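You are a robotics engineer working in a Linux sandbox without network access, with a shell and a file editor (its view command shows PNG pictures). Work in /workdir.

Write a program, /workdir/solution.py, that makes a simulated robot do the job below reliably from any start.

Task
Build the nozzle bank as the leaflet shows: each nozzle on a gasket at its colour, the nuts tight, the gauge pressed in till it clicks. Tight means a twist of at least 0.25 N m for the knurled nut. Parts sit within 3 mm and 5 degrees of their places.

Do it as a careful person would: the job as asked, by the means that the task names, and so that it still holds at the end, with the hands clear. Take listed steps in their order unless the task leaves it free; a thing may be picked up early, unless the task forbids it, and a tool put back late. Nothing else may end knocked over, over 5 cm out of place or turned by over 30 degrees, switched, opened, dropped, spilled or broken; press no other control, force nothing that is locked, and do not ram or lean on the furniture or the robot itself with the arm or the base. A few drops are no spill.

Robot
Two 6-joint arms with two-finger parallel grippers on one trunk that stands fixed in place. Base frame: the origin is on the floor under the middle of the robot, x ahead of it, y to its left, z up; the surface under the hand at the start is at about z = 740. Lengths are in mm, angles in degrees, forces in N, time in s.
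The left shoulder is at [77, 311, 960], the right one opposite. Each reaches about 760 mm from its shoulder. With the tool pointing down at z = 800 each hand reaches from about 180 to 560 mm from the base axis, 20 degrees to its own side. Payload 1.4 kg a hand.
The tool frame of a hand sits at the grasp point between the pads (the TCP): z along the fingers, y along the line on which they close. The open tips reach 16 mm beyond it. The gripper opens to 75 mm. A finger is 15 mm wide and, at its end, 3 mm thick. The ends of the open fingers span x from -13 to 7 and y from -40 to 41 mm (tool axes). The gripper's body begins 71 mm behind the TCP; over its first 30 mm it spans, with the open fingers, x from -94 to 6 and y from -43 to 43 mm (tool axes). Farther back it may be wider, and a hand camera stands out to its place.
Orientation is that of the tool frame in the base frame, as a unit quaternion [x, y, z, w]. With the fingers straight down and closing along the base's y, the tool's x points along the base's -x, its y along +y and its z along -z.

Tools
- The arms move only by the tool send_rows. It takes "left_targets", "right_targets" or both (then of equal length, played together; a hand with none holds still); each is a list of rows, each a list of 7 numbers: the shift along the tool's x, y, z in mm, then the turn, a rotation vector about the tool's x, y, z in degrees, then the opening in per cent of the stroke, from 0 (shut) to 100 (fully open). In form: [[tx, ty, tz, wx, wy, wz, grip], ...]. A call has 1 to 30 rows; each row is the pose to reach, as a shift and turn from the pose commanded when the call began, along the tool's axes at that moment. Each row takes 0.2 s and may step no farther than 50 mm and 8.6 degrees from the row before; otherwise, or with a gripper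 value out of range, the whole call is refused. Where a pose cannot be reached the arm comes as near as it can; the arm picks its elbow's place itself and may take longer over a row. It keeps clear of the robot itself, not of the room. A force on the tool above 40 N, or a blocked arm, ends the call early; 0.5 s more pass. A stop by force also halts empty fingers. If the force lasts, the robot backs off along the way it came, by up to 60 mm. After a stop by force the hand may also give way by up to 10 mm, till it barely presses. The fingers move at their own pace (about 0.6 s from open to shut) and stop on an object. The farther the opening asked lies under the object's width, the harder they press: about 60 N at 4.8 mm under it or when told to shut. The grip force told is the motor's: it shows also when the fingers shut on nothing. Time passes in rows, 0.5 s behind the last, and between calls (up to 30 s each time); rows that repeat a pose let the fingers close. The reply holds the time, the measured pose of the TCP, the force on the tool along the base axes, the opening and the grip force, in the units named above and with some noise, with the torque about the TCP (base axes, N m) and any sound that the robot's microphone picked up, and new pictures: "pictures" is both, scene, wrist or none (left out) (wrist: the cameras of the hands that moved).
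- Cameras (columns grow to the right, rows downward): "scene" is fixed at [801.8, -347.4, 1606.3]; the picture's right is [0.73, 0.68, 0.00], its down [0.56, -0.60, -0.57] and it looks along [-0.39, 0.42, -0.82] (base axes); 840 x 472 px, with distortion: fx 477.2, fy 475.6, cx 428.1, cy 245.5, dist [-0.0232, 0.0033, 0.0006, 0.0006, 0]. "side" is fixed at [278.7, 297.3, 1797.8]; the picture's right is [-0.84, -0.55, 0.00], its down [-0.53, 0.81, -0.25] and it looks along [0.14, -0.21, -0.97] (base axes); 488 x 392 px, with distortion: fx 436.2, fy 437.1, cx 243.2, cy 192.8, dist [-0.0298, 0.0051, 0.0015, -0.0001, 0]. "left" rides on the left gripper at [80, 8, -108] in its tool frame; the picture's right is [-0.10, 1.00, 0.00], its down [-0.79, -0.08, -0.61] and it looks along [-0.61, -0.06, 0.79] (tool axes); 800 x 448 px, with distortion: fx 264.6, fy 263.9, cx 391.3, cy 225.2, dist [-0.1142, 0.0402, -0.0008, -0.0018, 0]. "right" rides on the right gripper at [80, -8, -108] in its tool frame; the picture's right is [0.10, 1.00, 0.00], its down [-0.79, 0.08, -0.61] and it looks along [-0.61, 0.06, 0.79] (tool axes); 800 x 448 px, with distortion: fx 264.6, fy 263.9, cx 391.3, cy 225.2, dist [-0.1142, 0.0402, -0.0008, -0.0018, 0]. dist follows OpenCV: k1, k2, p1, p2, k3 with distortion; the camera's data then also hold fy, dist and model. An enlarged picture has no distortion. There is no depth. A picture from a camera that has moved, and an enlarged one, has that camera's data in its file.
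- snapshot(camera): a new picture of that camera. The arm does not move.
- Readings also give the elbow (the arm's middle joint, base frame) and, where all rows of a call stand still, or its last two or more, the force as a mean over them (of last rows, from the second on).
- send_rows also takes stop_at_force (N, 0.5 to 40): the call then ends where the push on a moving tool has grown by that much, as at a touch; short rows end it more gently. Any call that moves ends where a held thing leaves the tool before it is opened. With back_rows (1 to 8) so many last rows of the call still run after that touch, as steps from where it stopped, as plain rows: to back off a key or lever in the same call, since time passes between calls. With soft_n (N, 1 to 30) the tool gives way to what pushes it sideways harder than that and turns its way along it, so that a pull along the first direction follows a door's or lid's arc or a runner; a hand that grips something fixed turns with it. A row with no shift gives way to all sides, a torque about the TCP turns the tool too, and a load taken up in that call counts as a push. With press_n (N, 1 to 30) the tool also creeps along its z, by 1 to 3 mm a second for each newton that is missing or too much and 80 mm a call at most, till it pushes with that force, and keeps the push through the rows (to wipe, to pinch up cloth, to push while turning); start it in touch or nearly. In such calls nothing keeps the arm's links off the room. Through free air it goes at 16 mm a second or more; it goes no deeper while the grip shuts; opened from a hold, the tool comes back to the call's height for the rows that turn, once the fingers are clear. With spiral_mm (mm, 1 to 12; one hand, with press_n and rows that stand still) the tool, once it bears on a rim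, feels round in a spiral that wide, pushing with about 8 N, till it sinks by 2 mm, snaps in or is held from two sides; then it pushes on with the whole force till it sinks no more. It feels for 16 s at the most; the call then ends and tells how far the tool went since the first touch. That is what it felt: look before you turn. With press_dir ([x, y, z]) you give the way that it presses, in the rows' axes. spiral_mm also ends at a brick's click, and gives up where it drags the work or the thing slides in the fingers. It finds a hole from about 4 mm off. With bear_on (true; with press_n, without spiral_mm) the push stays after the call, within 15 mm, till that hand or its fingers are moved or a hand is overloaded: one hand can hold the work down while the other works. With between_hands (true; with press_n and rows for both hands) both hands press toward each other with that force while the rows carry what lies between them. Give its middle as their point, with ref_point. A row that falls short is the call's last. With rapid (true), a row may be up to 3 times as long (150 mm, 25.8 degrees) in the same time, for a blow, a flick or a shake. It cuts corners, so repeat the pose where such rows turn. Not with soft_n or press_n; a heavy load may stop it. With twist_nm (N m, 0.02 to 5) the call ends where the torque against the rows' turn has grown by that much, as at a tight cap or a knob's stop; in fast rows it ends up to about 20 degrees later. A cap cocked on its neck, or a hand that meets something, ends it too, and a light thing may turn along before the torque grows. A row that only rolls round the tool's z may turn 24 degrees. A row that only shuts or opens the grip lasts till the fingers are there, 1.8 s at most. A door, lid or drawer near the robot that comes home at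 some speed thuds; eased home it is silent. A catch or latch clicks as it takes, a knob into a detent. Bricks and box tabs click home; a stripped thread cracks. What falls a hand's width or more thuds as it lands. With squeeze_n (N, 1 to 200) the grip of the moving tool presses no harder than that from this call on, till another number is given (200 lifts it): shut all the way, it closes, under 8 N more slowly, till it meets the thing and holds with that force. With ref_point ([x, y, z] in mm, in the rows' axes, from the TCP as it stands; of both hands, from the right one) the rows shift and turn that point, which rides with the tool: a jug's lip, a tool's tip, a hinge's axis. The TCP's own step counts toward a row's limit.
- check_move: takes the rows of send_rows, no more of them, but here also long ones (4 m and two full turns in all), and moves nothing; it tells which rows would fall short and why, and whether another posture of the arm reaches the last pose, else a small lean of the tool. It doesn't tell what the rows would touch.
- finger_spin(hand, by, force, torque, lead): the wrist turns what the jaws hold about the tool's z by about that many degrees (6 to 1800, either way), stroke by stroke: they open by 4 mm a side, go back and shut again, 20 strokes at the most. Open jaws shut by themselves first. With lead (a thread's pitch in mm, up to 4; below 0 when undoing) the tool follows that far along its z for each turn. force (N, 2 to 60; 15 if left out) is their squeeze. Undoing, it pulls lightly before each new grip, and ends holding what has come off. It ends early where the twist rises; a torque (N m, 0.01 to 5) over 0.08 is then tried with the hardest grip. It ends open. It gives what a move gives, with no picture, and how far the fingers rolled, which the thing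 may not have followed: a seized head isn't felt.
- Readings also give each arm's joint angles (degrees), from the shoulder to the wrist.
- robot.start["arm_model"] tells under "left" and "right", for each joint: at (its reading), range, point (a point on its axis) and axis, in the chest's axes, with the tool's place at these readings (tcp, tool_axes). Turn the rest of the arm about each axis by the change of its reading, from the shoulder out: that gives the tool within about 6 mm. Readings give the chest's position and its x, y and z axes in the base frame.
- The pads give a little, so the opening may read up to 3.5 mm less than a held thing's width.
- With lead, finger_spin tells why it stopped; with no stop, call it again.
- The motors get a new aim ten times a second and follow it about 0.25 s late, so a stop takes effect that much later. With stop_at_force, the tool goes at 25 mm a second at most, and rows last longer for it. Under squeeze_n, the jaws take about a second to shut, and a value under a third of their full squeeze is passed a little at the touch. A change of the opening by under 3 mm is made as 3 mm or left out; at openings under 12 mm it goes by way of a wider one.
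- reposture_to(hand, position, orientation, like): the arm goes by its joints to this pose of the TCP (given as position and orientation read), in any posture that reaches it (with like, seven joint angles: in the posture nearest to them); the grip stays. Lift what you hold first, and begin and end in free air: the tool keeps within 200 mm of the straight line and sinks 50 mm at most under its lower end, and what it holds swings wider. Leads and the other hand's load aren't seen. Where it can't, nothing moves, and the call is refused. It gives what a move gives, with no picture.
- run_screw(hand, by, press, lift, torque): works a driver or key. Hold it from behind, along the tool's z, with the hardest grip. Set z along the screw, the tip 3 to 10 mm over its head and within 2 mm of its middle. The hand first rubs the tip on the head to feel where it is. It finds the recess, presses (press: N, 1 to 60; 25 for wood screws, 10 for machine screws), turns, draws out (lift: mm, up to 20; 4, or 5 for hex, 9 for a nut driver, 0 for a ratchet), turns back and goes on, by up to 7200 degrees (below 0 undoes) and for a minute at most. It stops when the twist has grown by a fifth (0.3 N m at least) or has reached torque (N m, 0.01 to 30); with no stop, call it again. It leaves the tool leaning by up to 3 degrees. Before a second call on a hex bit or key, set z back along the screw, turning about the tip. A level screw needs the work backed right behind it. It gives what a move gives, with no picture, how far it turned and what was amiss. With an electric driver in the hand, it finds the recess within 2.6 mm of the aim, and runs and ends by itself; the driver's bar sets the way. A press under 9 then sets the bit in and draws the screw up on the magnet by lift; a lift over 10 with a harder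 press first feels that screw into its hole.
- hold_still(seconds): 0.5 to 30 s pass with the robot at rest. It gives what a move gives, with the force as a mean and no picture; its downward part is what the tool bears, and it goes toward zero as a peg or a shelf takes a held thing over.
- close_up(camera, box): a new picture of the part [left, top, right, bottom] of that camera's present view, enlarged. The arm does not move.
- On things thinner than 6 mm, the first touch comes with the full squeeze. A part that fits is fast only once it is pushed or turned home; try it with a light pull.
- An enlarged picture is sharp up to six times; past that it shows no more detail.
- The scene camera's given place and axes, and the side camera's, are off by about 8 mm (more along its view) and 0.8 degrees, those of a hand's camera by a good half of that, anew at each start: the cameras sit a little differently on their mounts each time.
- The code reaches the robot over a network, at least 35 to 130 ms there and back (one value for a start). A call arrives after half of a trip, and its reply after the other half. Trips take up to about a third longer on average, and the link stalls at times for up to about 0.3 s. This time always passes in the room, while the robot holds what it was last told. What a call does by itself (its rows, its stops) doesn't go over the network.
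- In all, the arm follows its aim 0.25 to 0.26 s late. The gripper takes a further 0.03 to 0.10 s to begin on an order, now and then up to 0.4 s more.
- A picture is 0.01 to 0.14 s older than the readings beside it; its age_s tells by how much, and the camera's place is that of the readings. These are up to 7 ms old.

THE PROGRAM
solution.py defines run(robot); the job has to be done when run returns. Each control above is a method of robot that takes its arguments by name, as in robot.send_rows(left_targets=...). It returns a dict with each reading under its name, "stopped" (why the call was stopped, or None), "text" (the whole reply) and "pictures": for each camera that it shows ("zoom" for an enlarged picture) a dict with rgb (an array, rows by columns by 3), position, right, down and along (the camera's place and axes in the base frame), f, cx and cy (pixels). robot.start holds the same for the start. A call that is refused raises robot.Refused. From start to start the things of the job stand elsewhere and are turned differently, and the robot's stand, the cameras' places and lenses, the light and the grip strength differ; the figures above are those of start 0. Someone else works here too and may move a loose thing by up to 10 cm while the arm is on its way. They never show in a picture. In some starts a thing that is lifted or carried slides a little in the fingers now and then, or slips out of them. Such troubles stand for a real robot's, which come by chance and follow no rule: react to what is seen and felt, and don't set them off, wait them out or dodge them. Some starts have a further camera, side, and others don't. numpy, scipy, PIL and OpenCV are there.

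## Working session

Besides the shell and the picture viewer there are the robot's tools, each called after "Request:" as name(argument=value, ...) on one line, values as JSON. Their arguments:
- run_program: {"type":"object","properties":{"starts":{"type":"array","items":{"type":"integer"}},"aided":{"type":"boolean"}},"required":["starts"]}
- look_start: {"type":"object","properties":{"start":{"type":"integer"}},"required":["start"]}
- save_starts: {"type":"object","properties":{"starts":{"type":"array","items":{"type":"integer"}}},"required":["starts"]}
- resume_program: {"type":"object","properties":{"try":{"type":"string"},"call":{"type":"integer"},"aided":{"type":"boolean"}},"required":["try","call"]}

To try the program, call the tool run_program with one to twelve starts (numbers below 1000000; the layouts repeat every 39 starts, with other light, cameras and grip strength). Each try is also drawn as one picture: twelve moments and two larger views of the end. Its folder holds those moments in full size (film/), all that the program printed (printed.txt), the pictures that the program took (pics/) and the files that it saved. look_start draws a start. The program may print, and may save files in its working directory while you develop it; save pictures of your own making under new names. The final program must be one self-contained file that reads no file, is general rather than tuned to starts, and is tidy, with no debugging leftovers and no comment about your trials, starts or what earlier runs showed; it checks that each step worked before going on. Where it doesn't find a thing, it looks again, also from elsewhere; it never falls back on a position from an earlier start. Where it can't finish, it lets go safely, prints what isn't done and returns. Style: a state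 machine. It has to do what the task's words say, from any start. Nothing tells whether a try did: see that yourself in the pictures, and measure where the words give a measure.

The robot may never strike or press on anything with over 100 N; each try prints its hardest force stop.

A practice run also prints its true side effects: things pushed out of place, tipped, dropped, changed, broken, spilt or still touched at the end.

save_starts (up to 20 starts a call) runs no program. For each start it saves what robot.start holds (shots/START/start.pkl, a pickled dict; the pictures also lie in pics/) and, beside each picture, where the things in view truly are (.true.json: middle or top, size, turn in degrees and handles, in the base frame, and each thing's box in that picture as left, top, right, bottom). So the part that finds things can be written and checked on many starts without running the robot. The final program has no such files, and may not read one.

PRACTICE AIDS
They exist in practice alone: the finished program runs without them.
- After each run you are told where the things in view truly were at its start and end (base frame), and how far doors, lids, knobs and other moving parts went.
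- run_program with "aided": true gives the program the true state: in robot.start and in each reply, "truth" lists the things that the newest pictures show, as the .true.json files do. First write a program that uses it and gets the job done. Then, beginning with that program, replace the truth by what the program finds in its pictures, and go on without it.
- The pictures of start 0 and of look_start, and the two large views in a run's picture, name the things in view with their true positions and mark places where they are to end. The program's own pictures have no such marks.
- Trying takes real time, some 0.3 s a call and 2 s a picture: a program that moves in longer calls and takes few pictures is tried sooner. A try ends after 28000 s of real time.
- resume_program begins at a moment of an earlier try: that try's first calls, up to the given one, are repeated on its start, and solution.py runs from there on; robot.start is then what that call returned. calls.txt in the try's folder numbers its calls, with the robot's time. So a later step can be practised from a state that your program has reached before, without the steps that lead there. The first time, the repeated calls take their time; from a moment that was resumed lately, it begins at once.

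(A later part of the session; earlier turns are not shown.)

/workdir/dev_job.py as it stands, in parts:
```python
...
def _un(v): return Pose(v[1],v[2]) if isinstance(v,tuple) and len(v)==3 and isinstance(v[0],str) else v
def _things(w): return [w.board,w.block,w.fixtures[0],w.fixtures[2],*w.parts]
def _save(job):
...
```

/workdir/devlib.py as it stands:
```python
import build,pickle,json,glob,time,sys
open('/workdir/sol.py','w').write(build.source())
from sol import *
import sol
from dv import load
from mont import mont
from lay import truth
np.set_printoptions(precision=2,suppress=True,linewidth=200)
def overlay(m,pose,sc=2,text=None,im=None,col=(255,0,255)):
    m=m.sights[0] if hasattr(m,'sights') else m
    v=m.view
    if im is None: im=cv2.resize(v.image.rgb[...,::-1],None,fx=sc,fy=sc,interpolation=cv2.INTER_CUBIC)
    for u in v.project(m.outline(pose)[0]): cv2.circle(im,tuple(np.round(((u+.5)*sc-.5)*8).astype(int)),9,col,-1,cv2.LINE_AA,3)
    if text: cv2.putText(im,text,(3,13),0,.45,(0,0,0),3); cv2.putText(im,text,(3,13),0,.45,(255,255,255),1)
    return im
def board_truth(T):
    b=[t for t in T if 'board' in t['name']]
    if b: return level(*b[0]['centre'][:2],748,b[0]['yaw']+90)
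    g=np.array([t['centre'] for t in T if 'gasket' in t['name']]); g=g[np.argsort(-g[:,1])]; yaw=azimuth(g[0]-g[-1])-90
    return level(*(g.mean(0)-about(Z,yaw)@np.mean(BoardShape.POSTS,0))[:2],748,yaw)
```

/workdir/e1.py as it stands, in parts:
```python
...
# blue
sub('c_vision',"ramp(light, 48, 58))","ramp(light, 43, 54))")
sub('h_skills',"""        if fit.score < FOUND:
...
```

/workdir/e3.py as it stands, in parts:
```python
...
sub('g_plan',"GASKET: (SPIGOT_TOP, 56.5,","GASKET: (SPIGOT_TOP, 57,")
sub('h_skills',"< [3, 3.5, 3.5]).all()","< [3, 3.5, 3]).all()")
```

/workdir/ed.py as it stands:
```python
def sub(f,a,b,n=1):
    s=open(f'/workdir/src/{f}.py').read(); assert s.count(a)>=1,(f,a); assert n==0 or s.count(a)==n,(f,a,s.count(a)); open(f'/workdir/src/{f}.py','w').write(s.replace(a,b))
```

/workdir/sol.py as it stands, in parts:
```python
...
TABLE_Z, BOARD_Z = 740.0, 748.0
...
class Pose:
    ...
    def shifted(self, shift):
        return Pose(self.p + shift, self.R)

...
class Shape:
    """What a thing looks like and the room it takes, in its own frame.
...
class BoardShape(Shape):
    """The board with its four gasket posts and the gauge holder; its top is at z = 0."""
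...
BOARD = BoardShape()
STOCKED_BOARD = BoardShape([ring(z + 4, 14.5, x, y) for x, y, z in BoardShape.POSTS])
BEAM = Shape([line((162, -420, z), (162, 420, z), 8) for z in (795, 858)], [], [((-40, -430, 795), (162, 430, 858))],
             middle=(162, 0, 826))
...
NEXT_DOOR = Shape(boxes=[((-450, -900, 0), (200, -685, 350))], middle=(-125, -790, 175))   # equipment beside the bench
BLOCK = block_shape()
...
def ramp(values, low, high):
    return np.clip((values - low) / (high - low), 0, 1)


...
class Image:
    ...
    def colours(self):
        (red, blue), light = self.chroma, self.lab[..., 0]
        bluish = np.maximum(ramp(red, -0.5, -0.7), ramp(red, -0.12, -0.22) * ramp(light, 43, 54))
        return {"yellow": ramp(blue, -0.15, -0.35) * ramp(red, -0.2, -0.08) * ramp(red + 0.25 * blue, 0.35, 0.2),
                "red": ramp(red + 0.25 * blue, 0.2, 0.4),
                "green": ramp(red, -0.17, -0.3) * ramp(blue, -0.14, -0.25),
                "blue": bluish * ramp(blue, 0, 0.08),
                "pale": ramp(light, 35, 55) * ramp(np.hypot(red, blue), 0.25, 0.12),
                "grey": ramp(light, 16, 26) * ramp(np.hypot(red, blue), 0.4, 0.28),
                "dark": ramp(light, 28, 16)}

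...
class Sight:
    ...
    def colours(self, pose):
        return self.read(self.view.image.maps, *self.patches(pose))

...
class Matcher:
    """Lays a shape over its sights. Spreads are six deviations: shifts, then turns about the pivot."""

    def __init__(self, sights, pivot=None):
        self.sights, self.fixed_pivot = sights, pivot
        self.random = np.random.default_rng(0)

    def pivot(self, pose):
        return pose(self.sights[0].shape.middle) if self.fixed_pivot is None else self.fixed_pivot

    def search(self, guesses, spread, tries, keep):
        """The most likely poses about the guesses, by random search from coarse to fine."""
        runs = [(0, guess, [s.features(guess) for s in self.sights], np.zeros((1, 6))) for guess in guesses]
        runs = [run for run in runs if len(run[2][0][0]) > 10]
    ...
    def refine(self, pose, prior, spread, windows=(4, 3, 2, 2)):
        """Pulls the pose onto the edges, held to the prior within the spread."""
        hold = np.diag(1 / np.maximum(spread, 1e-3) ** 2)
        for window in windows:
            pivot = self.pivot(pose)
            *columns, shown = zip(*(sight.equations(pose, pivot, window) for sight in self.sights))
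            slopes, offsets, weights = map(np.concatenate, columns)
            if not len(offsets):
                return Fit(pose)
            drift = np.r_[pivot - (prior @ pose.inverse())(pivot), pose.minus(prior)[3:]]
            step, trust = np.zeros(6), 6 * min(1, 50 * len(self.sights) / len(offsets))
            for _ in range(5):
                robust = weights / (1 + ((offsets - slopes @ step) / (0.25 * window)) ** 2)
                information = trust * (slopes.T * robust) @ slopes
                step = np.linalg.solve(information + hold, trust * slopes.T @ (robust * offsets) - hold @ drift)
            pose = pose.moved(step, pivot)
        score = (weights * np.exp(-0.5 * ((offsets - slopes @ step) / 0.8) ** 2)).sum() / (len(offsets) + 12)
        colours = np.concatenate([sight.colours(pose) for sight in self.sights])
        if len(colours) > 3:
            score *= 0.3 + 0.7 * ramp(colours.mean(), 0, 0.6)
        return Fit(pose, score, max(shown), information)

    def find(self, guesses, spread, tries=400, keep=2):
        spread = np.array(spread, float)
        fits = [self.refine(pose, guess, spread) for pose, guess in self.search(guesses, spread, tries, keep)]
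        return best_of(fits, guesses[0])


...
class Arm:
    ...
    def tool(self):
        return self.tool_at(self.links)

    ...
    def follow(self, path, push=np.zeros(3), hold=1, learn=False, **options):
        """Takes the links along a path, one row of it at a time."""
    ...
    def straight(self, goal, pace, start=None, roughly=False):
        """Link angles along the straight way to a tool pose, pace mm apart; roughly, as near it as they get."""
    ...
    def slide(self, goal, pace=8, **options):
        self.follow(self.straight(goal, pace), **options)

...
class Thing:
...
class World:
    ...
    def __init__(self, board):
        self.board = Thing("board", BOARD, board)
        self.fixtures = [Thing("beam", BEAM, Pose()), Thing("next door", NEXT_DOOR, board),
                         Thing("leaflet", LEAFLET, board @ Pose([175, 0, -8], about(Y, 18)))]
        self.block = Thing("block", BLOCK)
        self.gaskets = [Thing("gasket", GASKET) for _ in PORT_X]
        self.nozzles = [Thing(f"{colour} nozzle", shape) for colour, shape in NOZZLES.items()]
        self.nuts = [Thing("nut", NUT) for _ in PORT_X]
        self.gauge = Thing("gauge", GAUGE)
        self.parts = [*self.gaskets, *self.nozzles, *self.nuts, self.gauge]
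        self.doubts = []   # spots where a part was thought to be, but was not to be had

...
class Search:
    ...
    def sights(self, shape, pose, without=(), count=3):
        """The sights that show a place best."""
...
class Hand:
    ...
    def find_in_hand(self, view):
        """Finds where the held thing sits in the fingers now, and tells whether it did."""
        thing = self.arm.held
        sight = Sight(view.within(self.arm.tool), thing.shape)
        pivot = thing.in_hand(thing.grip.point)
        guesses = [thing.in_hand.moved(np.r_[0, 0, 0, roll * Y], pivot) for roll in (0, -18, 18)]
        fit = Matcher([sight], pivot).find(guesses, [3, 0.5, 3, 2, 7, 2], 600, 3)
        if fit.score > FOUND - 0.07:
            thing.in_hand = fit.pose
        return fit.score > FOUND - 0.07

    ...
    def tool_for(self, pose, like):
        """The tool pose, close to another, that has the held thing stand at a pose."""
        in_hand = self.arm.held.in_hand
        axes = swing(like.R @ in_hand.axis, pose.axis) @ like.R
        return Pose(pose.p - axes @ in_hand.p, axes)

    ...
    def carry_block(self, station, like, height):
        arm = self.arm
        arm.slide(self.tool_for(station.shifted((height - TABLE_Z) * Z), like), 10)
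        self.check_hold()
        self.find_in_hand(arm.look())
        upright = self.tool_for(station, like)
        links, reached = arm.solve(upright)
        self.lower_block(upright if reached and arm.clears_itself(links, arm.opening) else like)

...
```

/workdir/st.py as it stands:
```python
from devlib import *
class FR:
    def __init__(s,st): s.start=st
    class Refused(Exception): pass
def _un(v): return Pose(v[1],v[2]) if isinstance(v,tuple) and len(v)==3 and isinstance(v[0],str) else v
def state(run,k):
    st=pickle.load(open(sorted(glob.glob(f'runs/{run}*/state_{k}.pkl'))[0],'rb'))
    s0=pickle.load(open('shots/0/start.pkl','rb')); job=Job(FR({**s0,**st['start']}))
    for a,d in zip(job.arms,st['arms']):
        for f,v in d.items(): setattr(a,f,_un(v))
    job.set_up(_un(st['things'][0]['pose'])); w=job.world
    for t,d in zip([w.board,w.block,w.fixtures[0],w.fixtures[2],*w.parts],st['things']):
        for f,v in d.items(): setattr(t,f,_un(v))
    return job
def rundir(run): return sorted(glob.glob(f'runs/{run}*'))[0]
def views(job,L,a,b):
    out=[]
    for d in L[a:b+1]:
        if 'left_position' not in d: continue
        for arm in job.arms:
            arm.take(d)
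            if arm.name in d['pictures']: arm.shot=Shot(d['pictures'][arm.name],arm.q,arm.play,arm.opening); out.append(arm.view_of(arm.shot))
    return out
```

```bash
cd /workdir; python3 - <<'E'
from ed import sub
# in-hand fit by edges alone; gaskets in shadow
sub('c_vision','"pale": ramp(light, 35, 55)','"pale": ramp(light, 26, 44)')
sub('c_vision','''    """Lays a shape over its sights. Spreads are six deviations: shifts, then turns about the pivot."""

    def __init__(self, sights, pivot=None):
        self.sights, self.fixed_pivot = sights, pivot
''','''    """Lays a shape over its sights. Spreads are six deviations: shifts, then turns about the pivot."""

    def __init__(self, sights, pivot=None, colour_weight=0.7):
        self.sights, self.fixed_pivot, self.colour_weight = sights, pivot, colour_weight
''')
sub('c_vision','score *= 0.3 + 0.7 * ramp(colours.mean(), 0, 0.6)','score *= 1 - self.colour_weight * ramp(colours.mean(), 0.6, 0)')
sub('h_skills','Matcher([sight], pivot).find(guesses, [3, 0.5, 3, 2, 7, 2], 600, 3)','Matcher([sight], pivot, 0.25).find(guesses, [3, 0.5, 3, 2, 7, 2], 600, 3)')
# posts as obstacles
sub('b_shapes','''BEAM = Shape(''','''STANDS = Shape(cylinders=[*BOARD.cylinders, *((x, y, 5.5, z, z + 7) for x, y, z in BoardShape.POSTS)], middle=(-118, 0, 0))
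BEAM = Shape(''')
sub('e_world','''Thing("next door", NEXT_DOOR, board),
''','''Thing("next door", NEXT_DOOR, board), Thing("stands", STANDS, board),
''')
# carry
sub('h_skills','''        arm.slide(self.tool_for(station.shifted((height - TABLE_Z) * Z), like), 10)
''','''        sag = height - (arm.tool @ arm.held.in_hand)(BLOCK.hull)[:, 2].min()
        raised = arm.straight(arm.tool.shifted(np.clip(sag - 4, 0, 28) * Z), 30, roughly=True)[-1]
        arm.follow([*[raised] * 4, *arm.straight(self.tool_for(station.shifted((height - TABLE_Z) * Z), like), 10, raised)])
''')
E
sed -i 's/w.fixtures\[2\]/w.fixtures[-1]/' dev_job.py st.py; grep -n "fixtures" src/*; grep -n "GRIPS\|\.grip\b" src/* | grep -v "arm.grip\|self.grip" | cut -c1-170
```

```text
src/e_world.py:47:        self.fixtures = [Thing("beam", BEAM, Pose()), Thing("next door", NEXT_DOOR, board), Thing("stands", STANDS, board),
src/e_world.py:72:        return [(t.shape, t.pose) for t in self.things([self.board, *without]) + self.fixtures[:1]]
src/e_world.py:145:        return np.min([self.room(body, self.things() + self.fixtures) - 7, body[..., 2].min(-1) - TABLE_Z - 7,
src/e_world.py:146:                       self.room(tips, self.things([self.board, taken]) + self.fixtures) - 2.5], 0)
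src/e_world.py:158:        reached &= self.room(tools(hand_shape(75).body), self.fixtures) > 15
src/f_search.py:47:            self.world.fixtures[0].pose = fit.pose
src/g_plan.py:193:        near_beam = ports[..., 0] - self.world.fixtures[0].middle[0]
src/e_world.py:24:BOSS_GRIPS = {port: Grip(32.5, (x, PORT_Y, 43.5), (1, 10.5), 200, 15, 0, range(0, 47, 4)) for port, x in PORT_X.items()}
src/e_world.py:25:GRIPS = {GASKET: Grip(29, 2 * Z, (1.5, 13.8), 12, 7, 3.5), NUT: Grip(40.6, 15.5 * Z, (0.5, 9.5), 25, 16),
src/e_world.py:26:         GAUGE: Grip(41, 30 * Z, (0.5, 9.5), 200, 19), BLOCK: BOSS_GRIPS["blue"],
src/g_plan.py:33:        self.world, self.arm, self.thing, grip = world, arm, thing, thing.grip
src/g_plan.py:67:        grip = self.thing.grip
src/g_plan.py:227:        block.grip = BOSS_GRIPS[port]
src/g_plan.py:242:            lever = abs(np.cross(holds.tools.R[..., 1], block.pose(block.grip.point) - block.middle)[:, 2])
src/h_skills.py:94:        pivot = thing.in_hand(thing.grip.point)
src/h_skills.py:180:        arm, grip, planned = self.arm, thing.grip, thing.pose
src/h_skills.py:203:        arm, grip = self.arm, thing.grip
src/h_skills.py:237:        arm.set_opening(thing.grip.opening)
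src/h_skills.py:274:                      for height in (seat.entry + 4, seat.height + 0.6 * part.grip.give - 1))
src/h_skills.py:329:        if abs(arm.opening - GRIPS[NUT].width) > 3:
src/h_skills.py:337:        arm.set_opening(GRIPS[NUT].opening)
src/i_job.py:82:        self.world.block.grip = BOSS_GRIPS[self.transfer.port]
```

```bash
cd /workdir && ls && wc -l src/*.py && cat mk.sh && cat build.py
```

```text
aims.py
blue.pkl
build.py
cal.py
calls.py
col0.py
dev0.py
dev_job.py
dev_rec.py
devlib.py
dv.py
e1.py
e2.py
e3.py
ed.py
fitdev.py
gask.pkl
geo0.py
geo1.py
geo2.py
kept.py
kin.py
kp.py
lay.py
mk.sh
mon.sh
mont.py
n.sh
o1.txt
o2.txt
pics
q.py
relax.pkl
replay.py
runs
settle.npy
shots
show.py
sol.py
solution.py
src
src_bak1
src_bak2
src_bak3
src_bak4
src_bak5
src_bak6
src_bak7
st.py
start0
stop14.txt
t1.py
t10.py
t11.py
t12.py
t13.py
t14.py
t15.py
t16.py
t17.py
t18.py
t19.py
t2.py
t20.py
t21.py
t22.py
t23.py
t24.py
t25.py
t26.py
t27.py
t28.py
t29.py
t3.py
t30.py
t31.py
t32.py
t33.py
t34.py
t35.py
t36.py
t37.py
t38.py
t4.py
t40.py
t41.py
t42.py
t43.py
t44.py
t45.py
t46.py
t47.py
t48.py
t49.py
t5.py
t50.py
t51.py
t52.py
t53.py
t54.py
t55.py
t56.py
t57.py
t58.py
t6.py
t7.py
t8.py
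t9.py
t_board.py
t_fing.py
t_fr.py
t_fr2.py
t_fr3.py
t_kin.py
t_sb.py
v
x1.py
x2.py
   142 src/a_base.py
   222 src/b_shapes.py
   300 src/c_vision.py
   312 src/d_arm.py
   181 src/e_world.py
   134 src/f_search.py
   297 src/g_plan.py
   424 src/h_skills.py
   234 src/i_job.py
  2246 total
#!/bin/bash
# mk.sh            dev build
# mk.sh RUN CALL   dev build that resumes
cd /workdir; python3 build.py dev_rec.py dev_job.py
if [ -n "$1" ]; then python3 -c "
import glob,base64
f='runs/$1/state_$2.pkl'
open('solution.py','a').write('\nimport base64\nRESUME=($2,base64.b64decode(%r))\n'%base64.b64encode(open(f,'rb').read()))"; fi
python3 -c "import ast;ast.parse(open('/workdir/solution.py').read())"
import glob,sys
def source(upto='z'): return ''.join(open(f).read() for f in sorted(glob.glob('/workdir/src/*.py')) if f.split('/')[-1][0]<=upto)
if __name__=='__main__':
    s=source()
    for f in sys.argv[1:]: s+='\n\n'+open(f).read()
    open('/workdir/solution.py','w').write(s); open('/workdir/sol.py','w').write(source())
```

```bash
cd /workdir && cat src/a_base.py src/b_shapes.py
```

```text
"""Builds the nozzle bank: gaskets, nozzles, nuts and gauge on the manifold block.

Lengths are in mm, angles in degrees, forces in N and torques in N m. The world frame is
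the robot's base frame, pinned to the board by the hand cameras.
"""
from collections import Counter, namedtuple
from contextlib import suppress
from functools import cached_property, lru_cache
from itertools import compress, product

import cv2
import numpy as np
from scipy.optimize import least_squares
from scipy.spatial.transform import Rotation

X, Y, Z = np.eye(3)
TABLE_Z, BOARD_Z = 740.0, 748.0
TABLE_FRONT = -405.0   # the table's near edge, from the middle of the board


class Setback(Exception):
    """A step did not work out; the state machine looks again and tries anew."""


class Lost(Setback):
    """A thing is not where it was thought to be."""


# ---------------------------------------------------------------------------- geometry

def norm(v):
    return np.linalg.norm(v, axis=-1)


def unit(v):
    v = np.asarray(v, float)
    return v / (norm(v)[..., None] + 1e-12)


def apply(matrix, v):
    return (matrix @ np.asarray(v, float)[..., None])[..., 0]


def transposed(matrix):
    return np.swapaxes(matrix, -1, -2)


def turn(vector):
    """Rotation matrix (or a stack of them) of a rotation vector in degrees."""
    vector = np.radians(vector)
    return Rotation.from_rotvec(vector.reshape(-1, 3)).as_matrix().reshape(vector.shape + (3,))


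def turn_vector(matrix):
    vector = Rotation.from_matrix(matrix.reshape(-1, 3, 3)).as_rotvec()
    return np.degrees(vector).reshape(matrix.shape[:-1])


def about(axis, degrees):
    return turn(np.multiply.outer(degrees, axis))


def angle(a, b):
    return np.degrees(np.arccos(np.clip((unit(a) * unit(b)).sum(-1), -1, 1)))


def wrap(degrees):
    return (degrees + 180) % 360 - 180


def azimuth(v):
    return np.degrees(np.arctan2(v[..., 1], v[..., 0]))


def heading(degrees):
    return about(Z, degrees)[..., 0]


def swing(a, b):
    """The shortest rotation that takes direction a to direction b."""
    axis = np.cross(a, b)
    return turn(unit(axis if norm(axis) > 1e-9 else np.cross(a, X + 0.3 * Y)) * angle(a, b))


def grid(*axes):
    """All combinations of the given values, one column per axis."""
    return np.stack(np.meshgrid(*axes, indexing="ij"), -1).reshape(-1, len(axes)).astype(float)


class Pose:
    """A rigid placement, or a stack of them: origin p and axes R."""

    def __init__(self, p=(0, 0, 0), R=np.eye(3)):
        p, R = np.asarray(p, float), np.asarray(R, float)
        stack = np.broadcast_shapes(p.shape[:-1], R.shape[:-2])
        self.p, self.R = np.broadcast_to(p, stack + (3,)), np.broadcast_to(R, stack + (3, 3))

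    def __matmul__(self, other):
        return Pose(self.p + apply(self.R, other.p), self.R @ other.R)

    def __call__(self, points):
        origin = self.p if self.p.ndim == 1 else self.p[:, None]
        return np.asarray(points, float) @ transposed(self.R) + origin

    def __getitem__(self, index):
        return Pose(self.p[index], self.R[index])

    def inverse(self):
        return Pose(-apply(transposed(self.R), self.p), transposed(self.R))

    def shifted(self, shift):
        return Pose(self.p + shift, self.R)

    def moved(self, step, pivot=None):
        """Turned by step[3:] about the pivot (else its origin) and shifted by step[:3]."""
        pivot, rotation = self.p if pivot is None else pivot, turn(step[..., 3:])
        return Pose(pivot + apply(rotation, self.p - pivot) + step[..., :3], rotation @ self.R)

    def minus(self, other):
        """The step that takes the other pose to this one."""
        return np.concatenate([self.p - other.p, turn_vector(self.R @ transposed(other.R))], -1)

    @property
    def axis(self):
        return self.R[..., 2]

    @property
    def yaw(self):
        return azimuth(self.R[..., 0])

    @property
    def tilt(self):
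        return angle(self.axis, Z)


def level(x, y, z, yaw=0.0):
    return Pose([x, y, z], about(Z, yaw))


def tool_axes(yaw, tilt=0.0):
    """Fingers down with the hand camera facing along yaw; tilt leans the fingertips that way."""
    return about(Z, yaw) @ about(-Y, tilt) @ np.diag([-1.0, 1.0, -1.0])


# ---------------------------------------------------------------------------- shapes

def ring(z, radius, x=0.0, y=0.0):
    """Points and tangents of a level circle."""
    outward = heading(np.linspace(0, 360, max(16, int(2.5 * radius)), endpoint=False))
    return outward * radius + [x, y, z], np.cross(Z, outward)


def line(a, b, spacing=3.0):
    """Points and tangents of a straight edge."""
    a, b = np.array(a, float), np.array(b, float)
    count = max(2, int(norm(b - a) / spacing))
    shares = (np.arange(count)[:, None] + 0.7) / (count + 0.4)
    return a + shares * (b - a), np.tile(unit(b - a), (count, 1))


def polygon(corners, spacing=3.0):
    return [line(a, b, spacing) for a, b in zip(corners, corners[1:] + corners[:1])]


def rings(*circles):
    return np.vstack([ring(*circle)[0] for circle in circles])


class Shape:
    """What a thing looks like and the room it takes, in its own frame.

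    Cylinders are (x, y, radius, bottom, top), boxes are (low corner, high corner), patches
    give surface points by colour, and rests are the tilts at which it can lie on a table.
    """

    def __init__(self, edges=(), cylinders=(), boxes=(), patches=None, middle=(0, 0, 0), rests=(0,)):
        self.fixed_edges, self.rests = list(edges), rests
        self.cylinders = np.array(cylinders, float).reshape(-1, 5)
        self.boxes = np.array(boxes, float).reshape(-1, 2, 3)
        self.patches = patches or {}
        self.middle = np.array(middle, float)

    def edges(self, eye):
        """Points and tangents of the edges that show from the eye."""
        found = self.fixed_edges + self.silhouettes(eye)
        points, tangents = (np.vstack(column) for column in zip(*found))
        shown = ~self.hides(points, eye)
        return points[shown], tangents[shown]

    def silhouettes(self, eye):
        found = []
        for x, y, radius, bottom, top in self.cylinders:
            sight = eye[:2] - [x, y]
            if norm(sight) > 1.2 * radius and top - bottom > 6:
                spread = np.degrees(np.arccos(radius / norm(sight)))
                for side in radius * heading(azimuth(sight) + np.array([-spread, spread])):
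                    found.append(line(side + [x, y, bottom], side + [x, y, top], 2.5))
        return found

    def hides(self, points, eye, skin=0.3):
        """Which points this shape covers from the eye."""
        sight = eye - points
        sight = np.where(abs(sight) < 1e-6, 1e-6, sight)
        hidden = np.zeros(len(points), bool)
        for x, y, radius, bottom, top in self.cylinders:
            span = np.sort((np.array([[bottom + skin], [top - skin]]) - points[:, 2]) / sight[:, 2], 0)
            near, far = np.clip(span, 0, 1)
            start, way = points[:, :2] - [x, y], sight[:, :2]
            share = np.clip(-(start * way).sum(1) / (way * way).sum(1), near, far)
            hidden |= (far > near) & (norm(start + share[:, None] * way) < radius - skin)
        for low, high in self.boxes:
            a, b = (low + skin - points) / sight, (high - skin - points) / sight
            hidden |= np.minimum(a, b).max(1).clip(0) < np.maximum(a, b).min(1).clip(None, 1)
        return hidden

    def distance(self, points):
        """How far the points are from the shape; below zero inside it."""
        overhangs = [abs(points - (low + high) / 2) - (high - low) / 2 for low, high in self.boxes]
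        for x, y, radius, bottom, top in self.cylinders:
            height = abs(points[..., 2] - (bottom + top) / 2) - (top - bottom) / 2
            overhangs.append(np.stack([norm(points[..., :2] - [x, y]) - radius, height], -1))
        return np.min([norm(o.clip(0)) + o.max(-1).clip(None, 0) for o in overhangs], 0)

    def outward(self, points):
        """The directions of the surface at these points."""
        return np.stack([self.distance(points + d) - self.distance(points - d) for d in np.eye(3)], -1)

    @cached_property
    def hull(self):
        """Points spread over the outside."""
        points = [rings((bottom, r, x, y), ((bottom + top) / 2, r, x, y), (top, r, x, y))[::2]
                  for x, y, r, bottom, top in self.cylinders]
        for low, high in self.boxes:
            counts = np.ceil((high - low) / 18).astype(int) + 1
            lattice = grid(*map(np.linspace, low, high, counts))
            points.append(lattice[((lattice == low) | (lattice == high)).any(1)])
        return np.vstack(points)

    @cached_property
    def reach(self):
        """Radius about the middle that holds the whole shape."""
        return norm(self.hull - self.middle).max()


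class BoardShape(Shape):
    """The board with its four gasket posts and the gauge holder; its top is at z = 0."""

    HALF = np.array([150.0, 360.0, 0.0])
    POSTS = [(-118, 168, 9), (-118, 106, 9), (-118, -53, 9), (-118, -115, 9)]
    HOLDER = (-115, -180, 6)

    def __init__(self, edges=()):
        stands = [(x, y, 11, 0, z) for x, y, z in self.POSTS] + [(*self.HOLDER[:2], 13, 0, 20)]
        super().__init__(edges, stands, [(-self.HALF - 8 * Z, self.HALF)])

    def silhouettes(self, eye):
        found = []
        for across, along in ((X, Y), (-X, Y), (Y, X), (-Y, X)):
            out, run = across * (self.HALF - 0.2), along * self.HALF
            foot = out - Z * (7.8 if eye @ across > out @ across else 0.2)
            found.append(line(foot - run, foot + run, 6))
        return found


# The block's frame lies on the middle of its underside; x points to the inlet.
PORT_X = {"yellow": -82.1, "blue": -12.1, "green": 57.9, "red": 127.9}
PORT_Y, SOCKET_X = 4.4, -139.3
BLOCK_TOP, BOSS_TOP, SPIGOT_TOP, SOCKET_TOP = 36.0, 50.0, 60.0, 52.0


def block_shape():
    edges = polygon([(-161.2, -31, 35.8), (161.7, -31, 35.8), (161.7, 31.2, 35.8), (-161.2, 31.2, 35.8)], 4)
    edges += [line((-160, y, 0.9), (160, y, 0.9), 10) for y in (-31.8, 31.8)]
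    edges += [ring(SOCKET_TOP, 8.8, SOCKET_X, PORT_Y), ring(SOCKET_TOP, 5.8, SOCKET_X, PORT_Y),
              ring(36, 9, SOCKET_X, PORT_Y)]
    cylinders = [(SOCKET_X, PORT_Y, 8.9, 36, SOCKET_TOP)]
    patches = {"yellow": rings((44, 8.9, SOCKET_X, PORT_Y))}
    for colour, x in PORT_X.items():
        edges += polygon([(x - 20, -29.6, 36), (x + 20, -29.6, 36), (x + 20, -18.7, 36), (x - 20, -18.7, 36)])
        edges += polygon([(x - 20, -32, 11), (x + 20, -32, 11), (x + 20, -32, 29), (x - 20, -32, 29)])
        edges += [ring(36, 16.1, x, PORT_Y), ring(BOSS_TOP, 15, x, PORT_Y), ring(BOSS_TOP, 6.7, x, PORT_Y),
                  ring(SPIGOT_TOP, 4.1, x, PORT_Y), ring(SPIGOT_TOP, 5.4, x, PORT_Y)]
        cylinders += [(x, PORT_Y, 16.2, 36, BOSS_TOP - 0.8), (x, PORT_Y, 6.6, 49, SPIGOT_TOP - 1.2)]
        label = grid(x + np.array([-17, -13, 13, 17]), [-27, -24, -21], [36])
        patches[colour] = np.vstack([label, patches.get(colour, label[:0])])
    boxes = [((-162.5, -32, 0), (162.5, 32, 36)), ((162, -11, 7), (184, 11, 29))]
    return Shape(edges, cylinders, boxes, patches, (0, 0, 30))


def nozzle_shape(colour):
    circles = [(0, 14.5), (4.4, 14.3), (19.8, 10), (40.2, 10.1), (42.3, 8.7), (42.3, 6.5), (0, 7)]
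    band = {colour: rings((22, 10.1), (29, 10.1), (36, 10.1))}
    return Shape([ring(*c) for c in circles], [(0, 0, 14.4, 0, 4), (0, 0, 10, 4, 41)], [], band, 21 * Z, (0, 97))


BOARD = BoardShape()
STOCKED_BOARD = BoardShape([ring(z + 4, 14.5, x, y) for x, y, z in BoardShape.POSTS])
STANDS = Shape(cylinders=[*BOARD.cylinders, *((x, y, 5.5, z, z + 7) for x, y, z in BoardShape.POSTS)], middle=(-118, 0, 0))
BEAM = Shape([line((162, -420, z), (162, 420, z), 8) for z in (795, 858)], [], [((-40, -430, 795), (162, 430, 858))],
             middle=(162, 0, 826))
LEAFLET = Shape(boxes=[((0, -330, 0), (200, 330, 300))])
NEXT_DOOR = Shape(boxes=[((-450, -900, 0), (200, -685, 350))], middle=(-125, -790, 175))   # equipment beside the bench
BLOCK = block_shape()
NOZZLES = {colour: nozzle_shape(colour) for colour in PORT_X}
GASKET = Shape([ring(0.3, 14.6), ring(3.5, 14.6), ring(3.5, 7.1), ring(0.3, 7.1)], [(0, 0, 14.6, 0, 3.5)], [],
               {"pale": rings((3.5, 11), (0, 11))}, 2 * Z)
NUT = Shape([ring(0.3, 20.55), ring(21, 20.15), ring(21, 10.7), ring(0, 16.5)], [(0, 0, 20.5, 0, 20.6)], [],
            {"yellow": rings((6, 20.6), (15, 20.6), (21, 15), (0, 18.5))}, 10.5 * Z, (0, 90, 180))
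GAUGE = Shape([ring(0, 4), ring(24, 20.2), ring(39, 20.3), ring(41.2, 20.7), ring(42, 18.8)],
              [(0, 0, 4, 0, 22.5), (0, 0, 20.3, 22.5, 41.5)], [],
              {"pale": rings((41.7, 7)), "grey": rings((41.7, 15)), "dark": rings((31, 20.4), (22.4, 14)),
               "yellow": rings((8, 4.1))[::2]}, 27 * Z, (0, 53, 90, 180))

# A finger by its sections: place along the tool's z, thickness, and the pad's far edge in x.
FINGER_FRONT, FINGER_TIP = 7.0, 16.0
FINGER = np.array([(16, 2.65, -3.6), (13, 3.3, -6.4), (8, 4.1, -11.1), (0, 5.5, -17.8), (-6, 6.5, -21.2),
                   (-12, 7.75, -24.9), (-20, 11.1, -30.1), (-30, 15.2, -36.3), (-40, 19.3, -43),
                   (-50, 23.4, -62), (-60, 25.5, -94)])


class HandShape(Shape):
    """The gripper at an opening, in the tool frame."""

    def __init__(self, opening):
        self.half = opening / 2
        span = max(self.half + 26, 50)
        edges, boxes = [], [((-94, -span, -101), (FINGER_FRONT, span, -58))]
        for side in (-1, 1):
            pad = side * self.half
            edges.append(line((FINGER_FRONT - 1, pad, FINGER_TIP), (FINGER[0, 2], pad, FINGER_TIP)))
            for (z0, thick0, far0), (z1, thick1, far1) in zip(FINGER, FINGER[1:]):
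                outer0, outer1 = pad + side * thick0, pad + side * thick1
                if z1 > -55:
                    edges.append(line((FINGER_FRONT, outer0, z0), (FINGER_FRONT, outer1, z1), 2))
                if z1 > -45 and opening > 25:
                    edges.append(line((far0, pad, z0), (far1, pad, z1), 2))
                boxes.append(((far1, min(pad, outer1), z1), (FINGER_FRONT, max(pad, outer1), z0)))
        super().__init__(edges, [], boxes)

    def edges(self, eye):
        return tuple(np.vstack(column) for column in zip(*self.fixed_edges))

    @cached_property
    def fingers(self):
        points = []
        for z in (16, 13, 9, 4, -2, -10, -20, -32, -45):
            thick, far = (np.interp(-z, -FINGER[:, 0], FINGER[:, k]) for k in (1, 2))
            xs = np.linspace(far, FINGER_FRONT, 3 + int(-far / 14))
            points.append(grid(xs, np.outer([-1, 1], [self.half, self.half + thick]).ravel(), [z]))
        return np.vstack(points)

    @cached_property
    def body(self):
        """Points of the rails, the wrist and the camera."""
        span = self.boxes[0, 1, 1]
        return np.vstack([grid(np.linspace(-94, 7, 5), np.linspace(-span, span, 5), [-60]),
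                          grid([-94, -44, 7], [-span, 0, span], [-101]),
                          rings((-150, 42, -44), (-205, 42, -44))[::13],
                          grid([60, 78, 96], [-26, 0, 26], [-126, -90]), grid([35], [-15, 15], [-115])])


@lru_cache(maxsize=200)
def hand_shape(opening):
    return HandShape(opening)
```

```bash
cd /workdir && cat src/c_vision.py
```

```text
# ---------------------------------------------------------------------------- vision

DIRECTIONS = 8
COLOURS = ("yellow", "red", "green", "blue", "pale", "grey", "dark")


def ramp(values, low, high):
    return np.clip((values - low) / (high - low), 0, 1)


def sample(image, pixels):
    pixels = pixels.astype(np.float32)
    return cv2.remap(image, pixels[..., 0], pixels[..., 1], cv2.INTER_LINEAR, borderMode=cv2.BORDER_REPLICATE)


class Image:
    """Pixels, with the maps of edges and colours that are drawn from them."""

    def __init__(self, rgb):
        self.rgb = np.ascontiguousarray(rgb)
        self.size = np.array(rgb.shape[1::-1])

    @cached_property
    def lab(self):
        lab = cv2.cvtColor(self.rgb.astype(np.float32) / 255, cv2.COLOR_RGB2Lab)
        return cv2.GaussianBlur(lab, (0, 0), 0.7)

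    @property
    def chroma(self):
        """Logarithms of red and of blue against green, which shadows leave alone."""
        logs = np.log(cv2.GaussianBlur(self.rgb.astype(np.float32), (0, 0), 0.7) + 10)
        return logs[..., 0] - logs[..., 1], logs[..., 2] - logs[..., 1]

    def colours(self):
        (red, blue), light = self.chroma, self.lab[..., 0]
        bluish = np.maximum(ramp(red, -0.5, -0.7), ramp(red, -0.12, -0.22) * ramp(light, 43, 54))
        return {"yellow": ramp(blue, -0.15, -0.35) * ramp(red, -0.2, -0.08) * ramp(red + 0.25 * blue, 0.35, 0.2),
                "red": ramp(red + 0.25 * blue, 0.2, 0.4),
                "green": ramp(red, -0.17, -0.3) * ramp(blue, -0.14, -0.25),
                "blue": bluish * ramp(blue, 0, 0.08),
                "pale": ramp(light, 26, 44) * ramp(np.hypot(red, blue), 0.25, 0.12),
                "grey": ramp(light, 16, 26) * ramp(np.hypot(red, blue), 0.4, 0.28),
                "dark": ramp(light, 28, 16)}

    @cached_property
    def maps(self):
        """One map per edge direction, then one per colour, all from 0 to 255."""
        gx, gy = (cv2.Sobel(self.lab, -1, dx, 1 - dx) / 8 for dx in (1, 0))
        xx, xy, yy = (gx * gx).sum(2), (gx * gy).sum(2), (gy * gy).sum(2)
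        normals = heading(np.arange(DIRECTIONS) * 180 / DIRECTIONS).astype(np.float32)
        slopes = np.sqrt(abs(np.array([xx * c * c + 2 * xy * c * s + yy * s * s for c, s, _ in normals])))
        edges = np.minimum(slopes / 4, 1) * (slopes >= 0.9 * slopes.max(0))
        return np.array([(255 * m).astype(np.uint8) for m in (*edges, *map(self.colours().get, COLOURS))])

    def colour(self, name):
        return self.maps[DIRECTIONS + COLOURS.index(name)] / 255

    def spread(self, width):
        """The maps, smeared over so many pixels."""
        kernel = np.ones((width | 1, width | 1), np.uint8)
        return np.array([cv2.GaussianBlur(cv2.dilate(m, kernel) if k < DIRECTIONS else m, (0, 0), 0.3 + width / 2)
                         for k, m in enumerate(self.maps)])


class View:
    """An image with its lens, the camera's pose, and the things that stand in its way."""

    def __init__(self, image, focal, centre, distortion, camera, covers=()):
        self.image, self.focal, self.centre, self.distortion = image, focal, centre, distortion
        self.camera, self.covers = camera, list(covers)

    @classmethod
    def of(cls, picture, camera=None, covers=()):
        if camera is None:
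            axes = np.array([picture["right"], picture["down"], picture["along"]]).T
            camera = Pose(picture["position"], turn(turn_vector(axes)))
        focal = np.array([picture["f"], picture.get("fy", picture["f"])])
        centre = np.array([picture["cx"], picture["cy"]])
        return cls(Image(picture["rgb"]), focal, centre, picture.get("dist"), camera, covers)

    def within(self, frame):
        """The same view, told in another frame."""
        back = frame.inverse()
        covers = [(shape, back @ pose) for shape, pose in self.covers]
        return View(self.image, self.focal, self.centre, self.distortion, back @ self.camera, covers)

    def project(self, points):
        local = (points - self.camera.p) @ self.camera.R
        flat = local[..., :2] / np.maximum(local[..., 2:], 1)
        if self.distortion is not None:
            k1, k2, p1, p2 = self.distortion[:4]
            a, b = flat[..., 0], flat[..., 1]
            r2 = a * a + b * b
            radial = 1 + r2 * (k1 + k2 * r2) + 2 * (p1 * b + p2 * a)
            flat = np.stack([a * radial + p2 * r2, b * radial + p1 * r2], -1)
        return flat * self.focal + self.centre

    def scale(self, point):
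        """Pixels per mm at a point."""
        return self.focal[0] / norm(point - self.camera.p)

    def shows(self, points, covers=()):
        pixels = self.project(points)
        shown = ((pixels > 3) & (pixels < self.image.size - 4)).all(-1)
        shown &= angle(points - self.camera.p, self.camera.axis) < 63
        for shape, pose in [*self.covers, *covers]:
            back = pose.inverse()
            shown[shown] = ~shape.hides(back(points[shown]), back(self.camera.p))
        return shown

    def colour_at(self, points, covers):
        """The typical Lab colour of the points that show, if enough do."""
        points = points[self.shows(points, covers)]
        return np.median(sample(self.image.lab, self.project(points)[None])[0], 0) if len(points) > 5 else None

    def plan(self, xs, ys, z):
        """The picture laid flat on a level plane, with the mask of what it shows."""
        points = grid(xs, ys, [z])
        pixels = self.project(points).reshape(len(xs), len(ys), 2)
        return Image(sample(self.image.rgb, pixels)), self.shows(points).reshape(len(xs), len(ys))

    def crop(self, point, radius, finest=3.0):
        """A small view without distortion that looks straight at a point."""
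        scale = min(self.scale(point) * 1.3, finest)
        half, focal = int(radius * scale) + 6, scale * norm(point - self.camera.p)
        camera = Pose(self.camera.p, swing(self.camera.axis, point - self.camera.p) @ self.camera.R)
        steps = np.arange(-half, half + 1)
        rays = camera(grid(steps, steps, [focal])[:, [1, 0, 2]] / scale).reshape(len(steps), len(steps), 3)
        blur = max(0.4 * self.scale(point) / scale, 0.1)
        rgb = sample(cv2.GaussianBlur(self.image.rgb, (0, 0), blur), self.project(rays))
        return Crop(self, Image(rgb), np.array([focal, focal]), np.array([half, half]), camera)


class Crop(View):
    def __init__(self, whole, image, focal, centre, camera):
        super().__init__(image, focal, centre, None, camera)
        self.whole = whole

    def shows(self, points, covers=()):
        return super().shows(points) & self.whole.shows(points, covers)


class Fit:
    """A pose found in pictures; score is the share of the shape that they bear out."""

    def __init__(self, pose, score=0.0, shown=0.0, information=None):
        self.pose, self.score, self.shown, self.information = pose, score, shown, information


class Sight:
    """A shape as one view shows it."""

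    def __init__(self, view, shape, covers=()):
        self.view, self.shape, self.covers = view, shape, covers

    def outline(self, pose):
        """Edge points that show, their normals in the picture, and their share of all."""
        points, tangents = self.shape.edges(pose.inverse()(self.view.camera.p))
        points, tangents = pose(points), tangents @ pose.R.T
        shown = self.view.shows(points, self.covers)
        points, tangents = points[shown], tangents[shown]
        along = unit(self.view.project(points + 0.01 * tangents) - self.view.project(points))
        return points, along[:, ::-1] * [1, -1], shown.mean()

    def patches(self, pose):
        """Coloured points that show, and the maps they belong to."""
        eye, points, layers = pose.inverse()(self.view.camera.p), [np.zeros((0, 3))], []
        for colour, patch in self.shape.patches.items():
            facing = angle(self.shape.outward(patch), eye - patch) < 70
            patch = pose(patch[facing & ~self.shape.hides(patch, eye)])
            points.append(patch[self.view.shows(patch, self.covers)])
            layers += [DIRECTIONS + COLOURS.index(colour)] * len(points[-1])
        return np.vstack(points), np.array(layers, int)

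    def features(self, pose):
        """Points of edges and patches, their maps and their weights."""
        points, normals, _ = self.outline(pose)
        layers = np.round(azimuth(normals) * DIRECTIONS / 180).astype(int) % DIRECTIONS
        kinds = [(p[::1 + len(p) // 150], k[::1 + len(p) // 150], weight)
                 for p, k, weight in ((points, layers, 0.65), (*self.patches(pose), 0.35))]
        weights = [np.full(len(p), weight / max(len(p), 12)) for p, _, weight in kinds]
        return np.vstack([k[0] for k in kinds]), np.concatenate([k[1] for k in kinds]), np.concatenate(weights)

    def read(self, maps, points, layers):
        pixels = np.clip(self.view.project(points).round(), 0, self.view.image.size - 1).astype(int)
        return maps[layers, pixels[..., 1], pixels[..., 0]] / 255

    def colours(self, pose):
        return self.read(self.view.image.maps, *self.patches(pose))

    def nearest_edges(self, pixels, normals, window):
        """Along each normal: the offset of the likeliest edge, and its strength."""
        offsets = np.arange(-window - 1, window + 1.01, 0.5)
        rays = pixels[:, None] + offsets[:, None] * normals[:, None]
        along = (normals[:, ::-1] * [1, -1])[:, None]
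        profile = sum(sample(self.view.image.lab, rays + k * along) for k in (-1, 0, 1)) / 3
        slope = norm(profile[:, 2:] - profile[:, :-2])
        before, here, after, offsets = slope[:, :-2], slope[:, 1:-1], slope[:, 2:], offsets[2:-2]
        merit = np.sqrt(here) * np.exp(-0.5 * (offsets / (0.6 * window)) ** 2) * (here >= before) * (here > after)
        pick = np.arange(len(pixels)), merit.argmax(1)
        bend = np.minimum(before[pick] - 2 * here[pick] + after[pick], -1e-6)
        fine = np.clip(0.5 * (before[pick] - after[pick]) / bend, -0.5, 0.5)
        return offsets[pick[1]] + 0.5 * fine, here[pick] * (merit[pick] > 0)

    def equations(self, pose, pivot, window):
        """Per edge point: how a step moves it across its edge, how far off it is, and its weight."""
        points, normals, shown = self.outline(pose)
        if len(points) < 8:
            return np.zeros((0, 6)), np.zeros(0), np.zeros(0), shown
        pixels = self.view.project(points)
        offsets, strength = self.nearest_edges(pixels, normals, window)
        nudged = Pose().moved(np.eye(6) * 0.01, pivot)(points)
        slopes = ((self.view.project(nudged) - pixels) * normals).sum(2).T / 0.01
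        return slopes, offsets, ramp(strength, 0.7, 4), shown


class Matcher:
    """Lays a shape over its sights. Spreads are six deviations: shifts, then turns about the pivot."""

    def __init__(self, sights, pivot=None, colour_weight=0.7):
        self.sights, self.fixed_pivot, self.colour_weight = sights, pivot, colour_weight
        self.random = np.random.default_rng(0)

    def pivot(self, pose):
        return pose(self.sights[0].shape.middle) if self.fixed_pivot is None else self.fixed_pivot

    def search(self, guesses, spread, tries, keep):
        """The most likely poses about the guesses, by random search from coarse to fine."""
        runs = [(0, guess, [s.features(guess) for s in self.sights], np.zeros((1, 6))) for guess in guesses]
        runs = [run for run in runs if len(run[2][0][0]) > 10]
        if not runs:
            return []
        points, view = runs[0][2][0][0], self.sights[0].view
        trial = Pose().moved(self.random.normal(size=(30, 6)) * spread, self.pivot(runs[0][1]))
        scatter = np.median(norm(view.project(trial(points)) - view.project(points)))
        widths = [w for w in (11, 7, 4, 2) if w < scatter / 2.2] + [1]
        for stage, width in enumerate(widths):
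            share = 1.0 if stage == 0 else min(0.6, 1.2 * widths[stage - 1] / scatter)
            scored, spread_maps = [], [sight.view.image.spread(width) for sight in self.sights]
            for _, guess, features, best in runs:
                steps = best[self.random.integers(len(best), size=tries)]
                steps = np.vstack([best, steps + self.random.normal(size=(tries, 6)) * spread * share])
                moves = Pose().moved(steps, self.pivot(guess))
                scores = np.mean([sight.read(maps, moves(points), layers) @ weights for sight, maps,
                                  (points, layers, weights) in zip(self.sights, spread_maps, features)], 0)
                scores -= 0.004 * ((steps / np.maximum(spread, 1e-3)) ** 2).sum(1)
                scored.append((scores.max(), guess, features, steps[np.argsort(-scores)[:10]]))
            runs = sorted(scored, key=lambda run: -run[0])[:keep if stage else 2 * keep]
        return [(guess.moved(best[0], self.pivot(guess)), guess) for _, guess, _, best in runs[:keep]]

    def refine(self, pose, prior, spread, windows=(4, 3, 2, 2)):
        """Pulls the pose onto the edges, held to the prior within the spread."""
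        hold = np.diag(1 / np.maximum(spread, 1e-3) ** 2)
        for window in windows:
            pivot = self.pivot(pose)
            *columns, shown = zip(*(sight.equations(pose, pivot, window) for sight in self.sights))
            slopes, offsets, weights = map(np.concatenate, columns)
            if not len(offsets):
                return Fit(pose)
            drift = np.r_[pivot - (prior @ pose.inverse())(pivot), pose.minus(prior)[3:]]
            step, trust = np.zeros(6), 6 * min(1, 50 * len(self.sights) / len(offsets))
            for _ in range(5):
                robust = weights / (1 + ((offsets - slopes @ step) / (0.25 * window)) ** 2)
                information = trust * (slopes.T * robust) @ slopes
                step = np.linalg.solve(information + hold, trust * slopes.T @ (robust * offsets) - hold @ drift)
            pose = pose.moved(step, pivot)
        score = (weights * np.exp(-0.5 * ((offsets - slopes @ step) / 0.8) ** 2)).sum() / (len(offsets) + 12)
        colours = np.concatenate([sight.colours(pose) for sight in self.sights])
        if len(colours) > 3:
            score *= 1 - self.colour_weight * ramp(colours.mean(), 0.6, 0)
        return Fit(pose, score, max(shown), information)

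    def find(self, guesses, spread, tries=400, keep=2):
        spread = np.array(spread, float)
        fits = [self.refine(pose, guess, spread) for pose, guess in self.search(guesses, spread, tries, keep)]
        return best_of(fits, guesses[0])


def best_of(fits, otherwise=None):
    return max(fits, key=lambda fit: fit.score, default=Fit(otherwise))


def find_board(view):
    """The board's pose from a fixed camera: a blue rectangle on the pale table."""
    cell, xs, ys = 4, np.arange(100, 1050, 4), np.arange(-700, 750, 4)
    image, shown = view.plan(xs, ys, BOARD_Z)
    (red, blue), light = image.chroma, image.lab[..., 0]
    evidence = ramp(blue - red, 0.2, 0.35) * (blue > 0.05) - (blue - red < 0.15) * ramp(light, 30, 45) * (red < 0)
    evidence, half = (evidence * shown).astype(np.float32), 105
    cells, best = grid(*[np.arange(-half, half + 1) * cell] * 2, [0]), (-np.inf, None)
    for yaw in range(-24, 25, 2):
        outside = (abs(cells @ about(Z, yaw)) - BoardShape.HALF).max(1).reshape(2 * half + 1, -1)
        pattern = np.where(outside <= 0, 1, -1.0 * (outside < 40)).astype(np.float32)
        match = cv2.filter2D(evidence, -1, pattern, borderType=cv2.BORDER_CONSTANT)
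        i, j = np.unravel_index(match.argmax(), match.shape)
        if match[i, j] > best[0]:
            best = match[i, j], level(xs[i], ys[j], BOARD_Z, yaw)
    return Matcher([Sight(view, STOCKED_BOARD)]).find([best[1]], [8, 8, 4, 0.4, 0.4, 1.2], 1500, 1)
```

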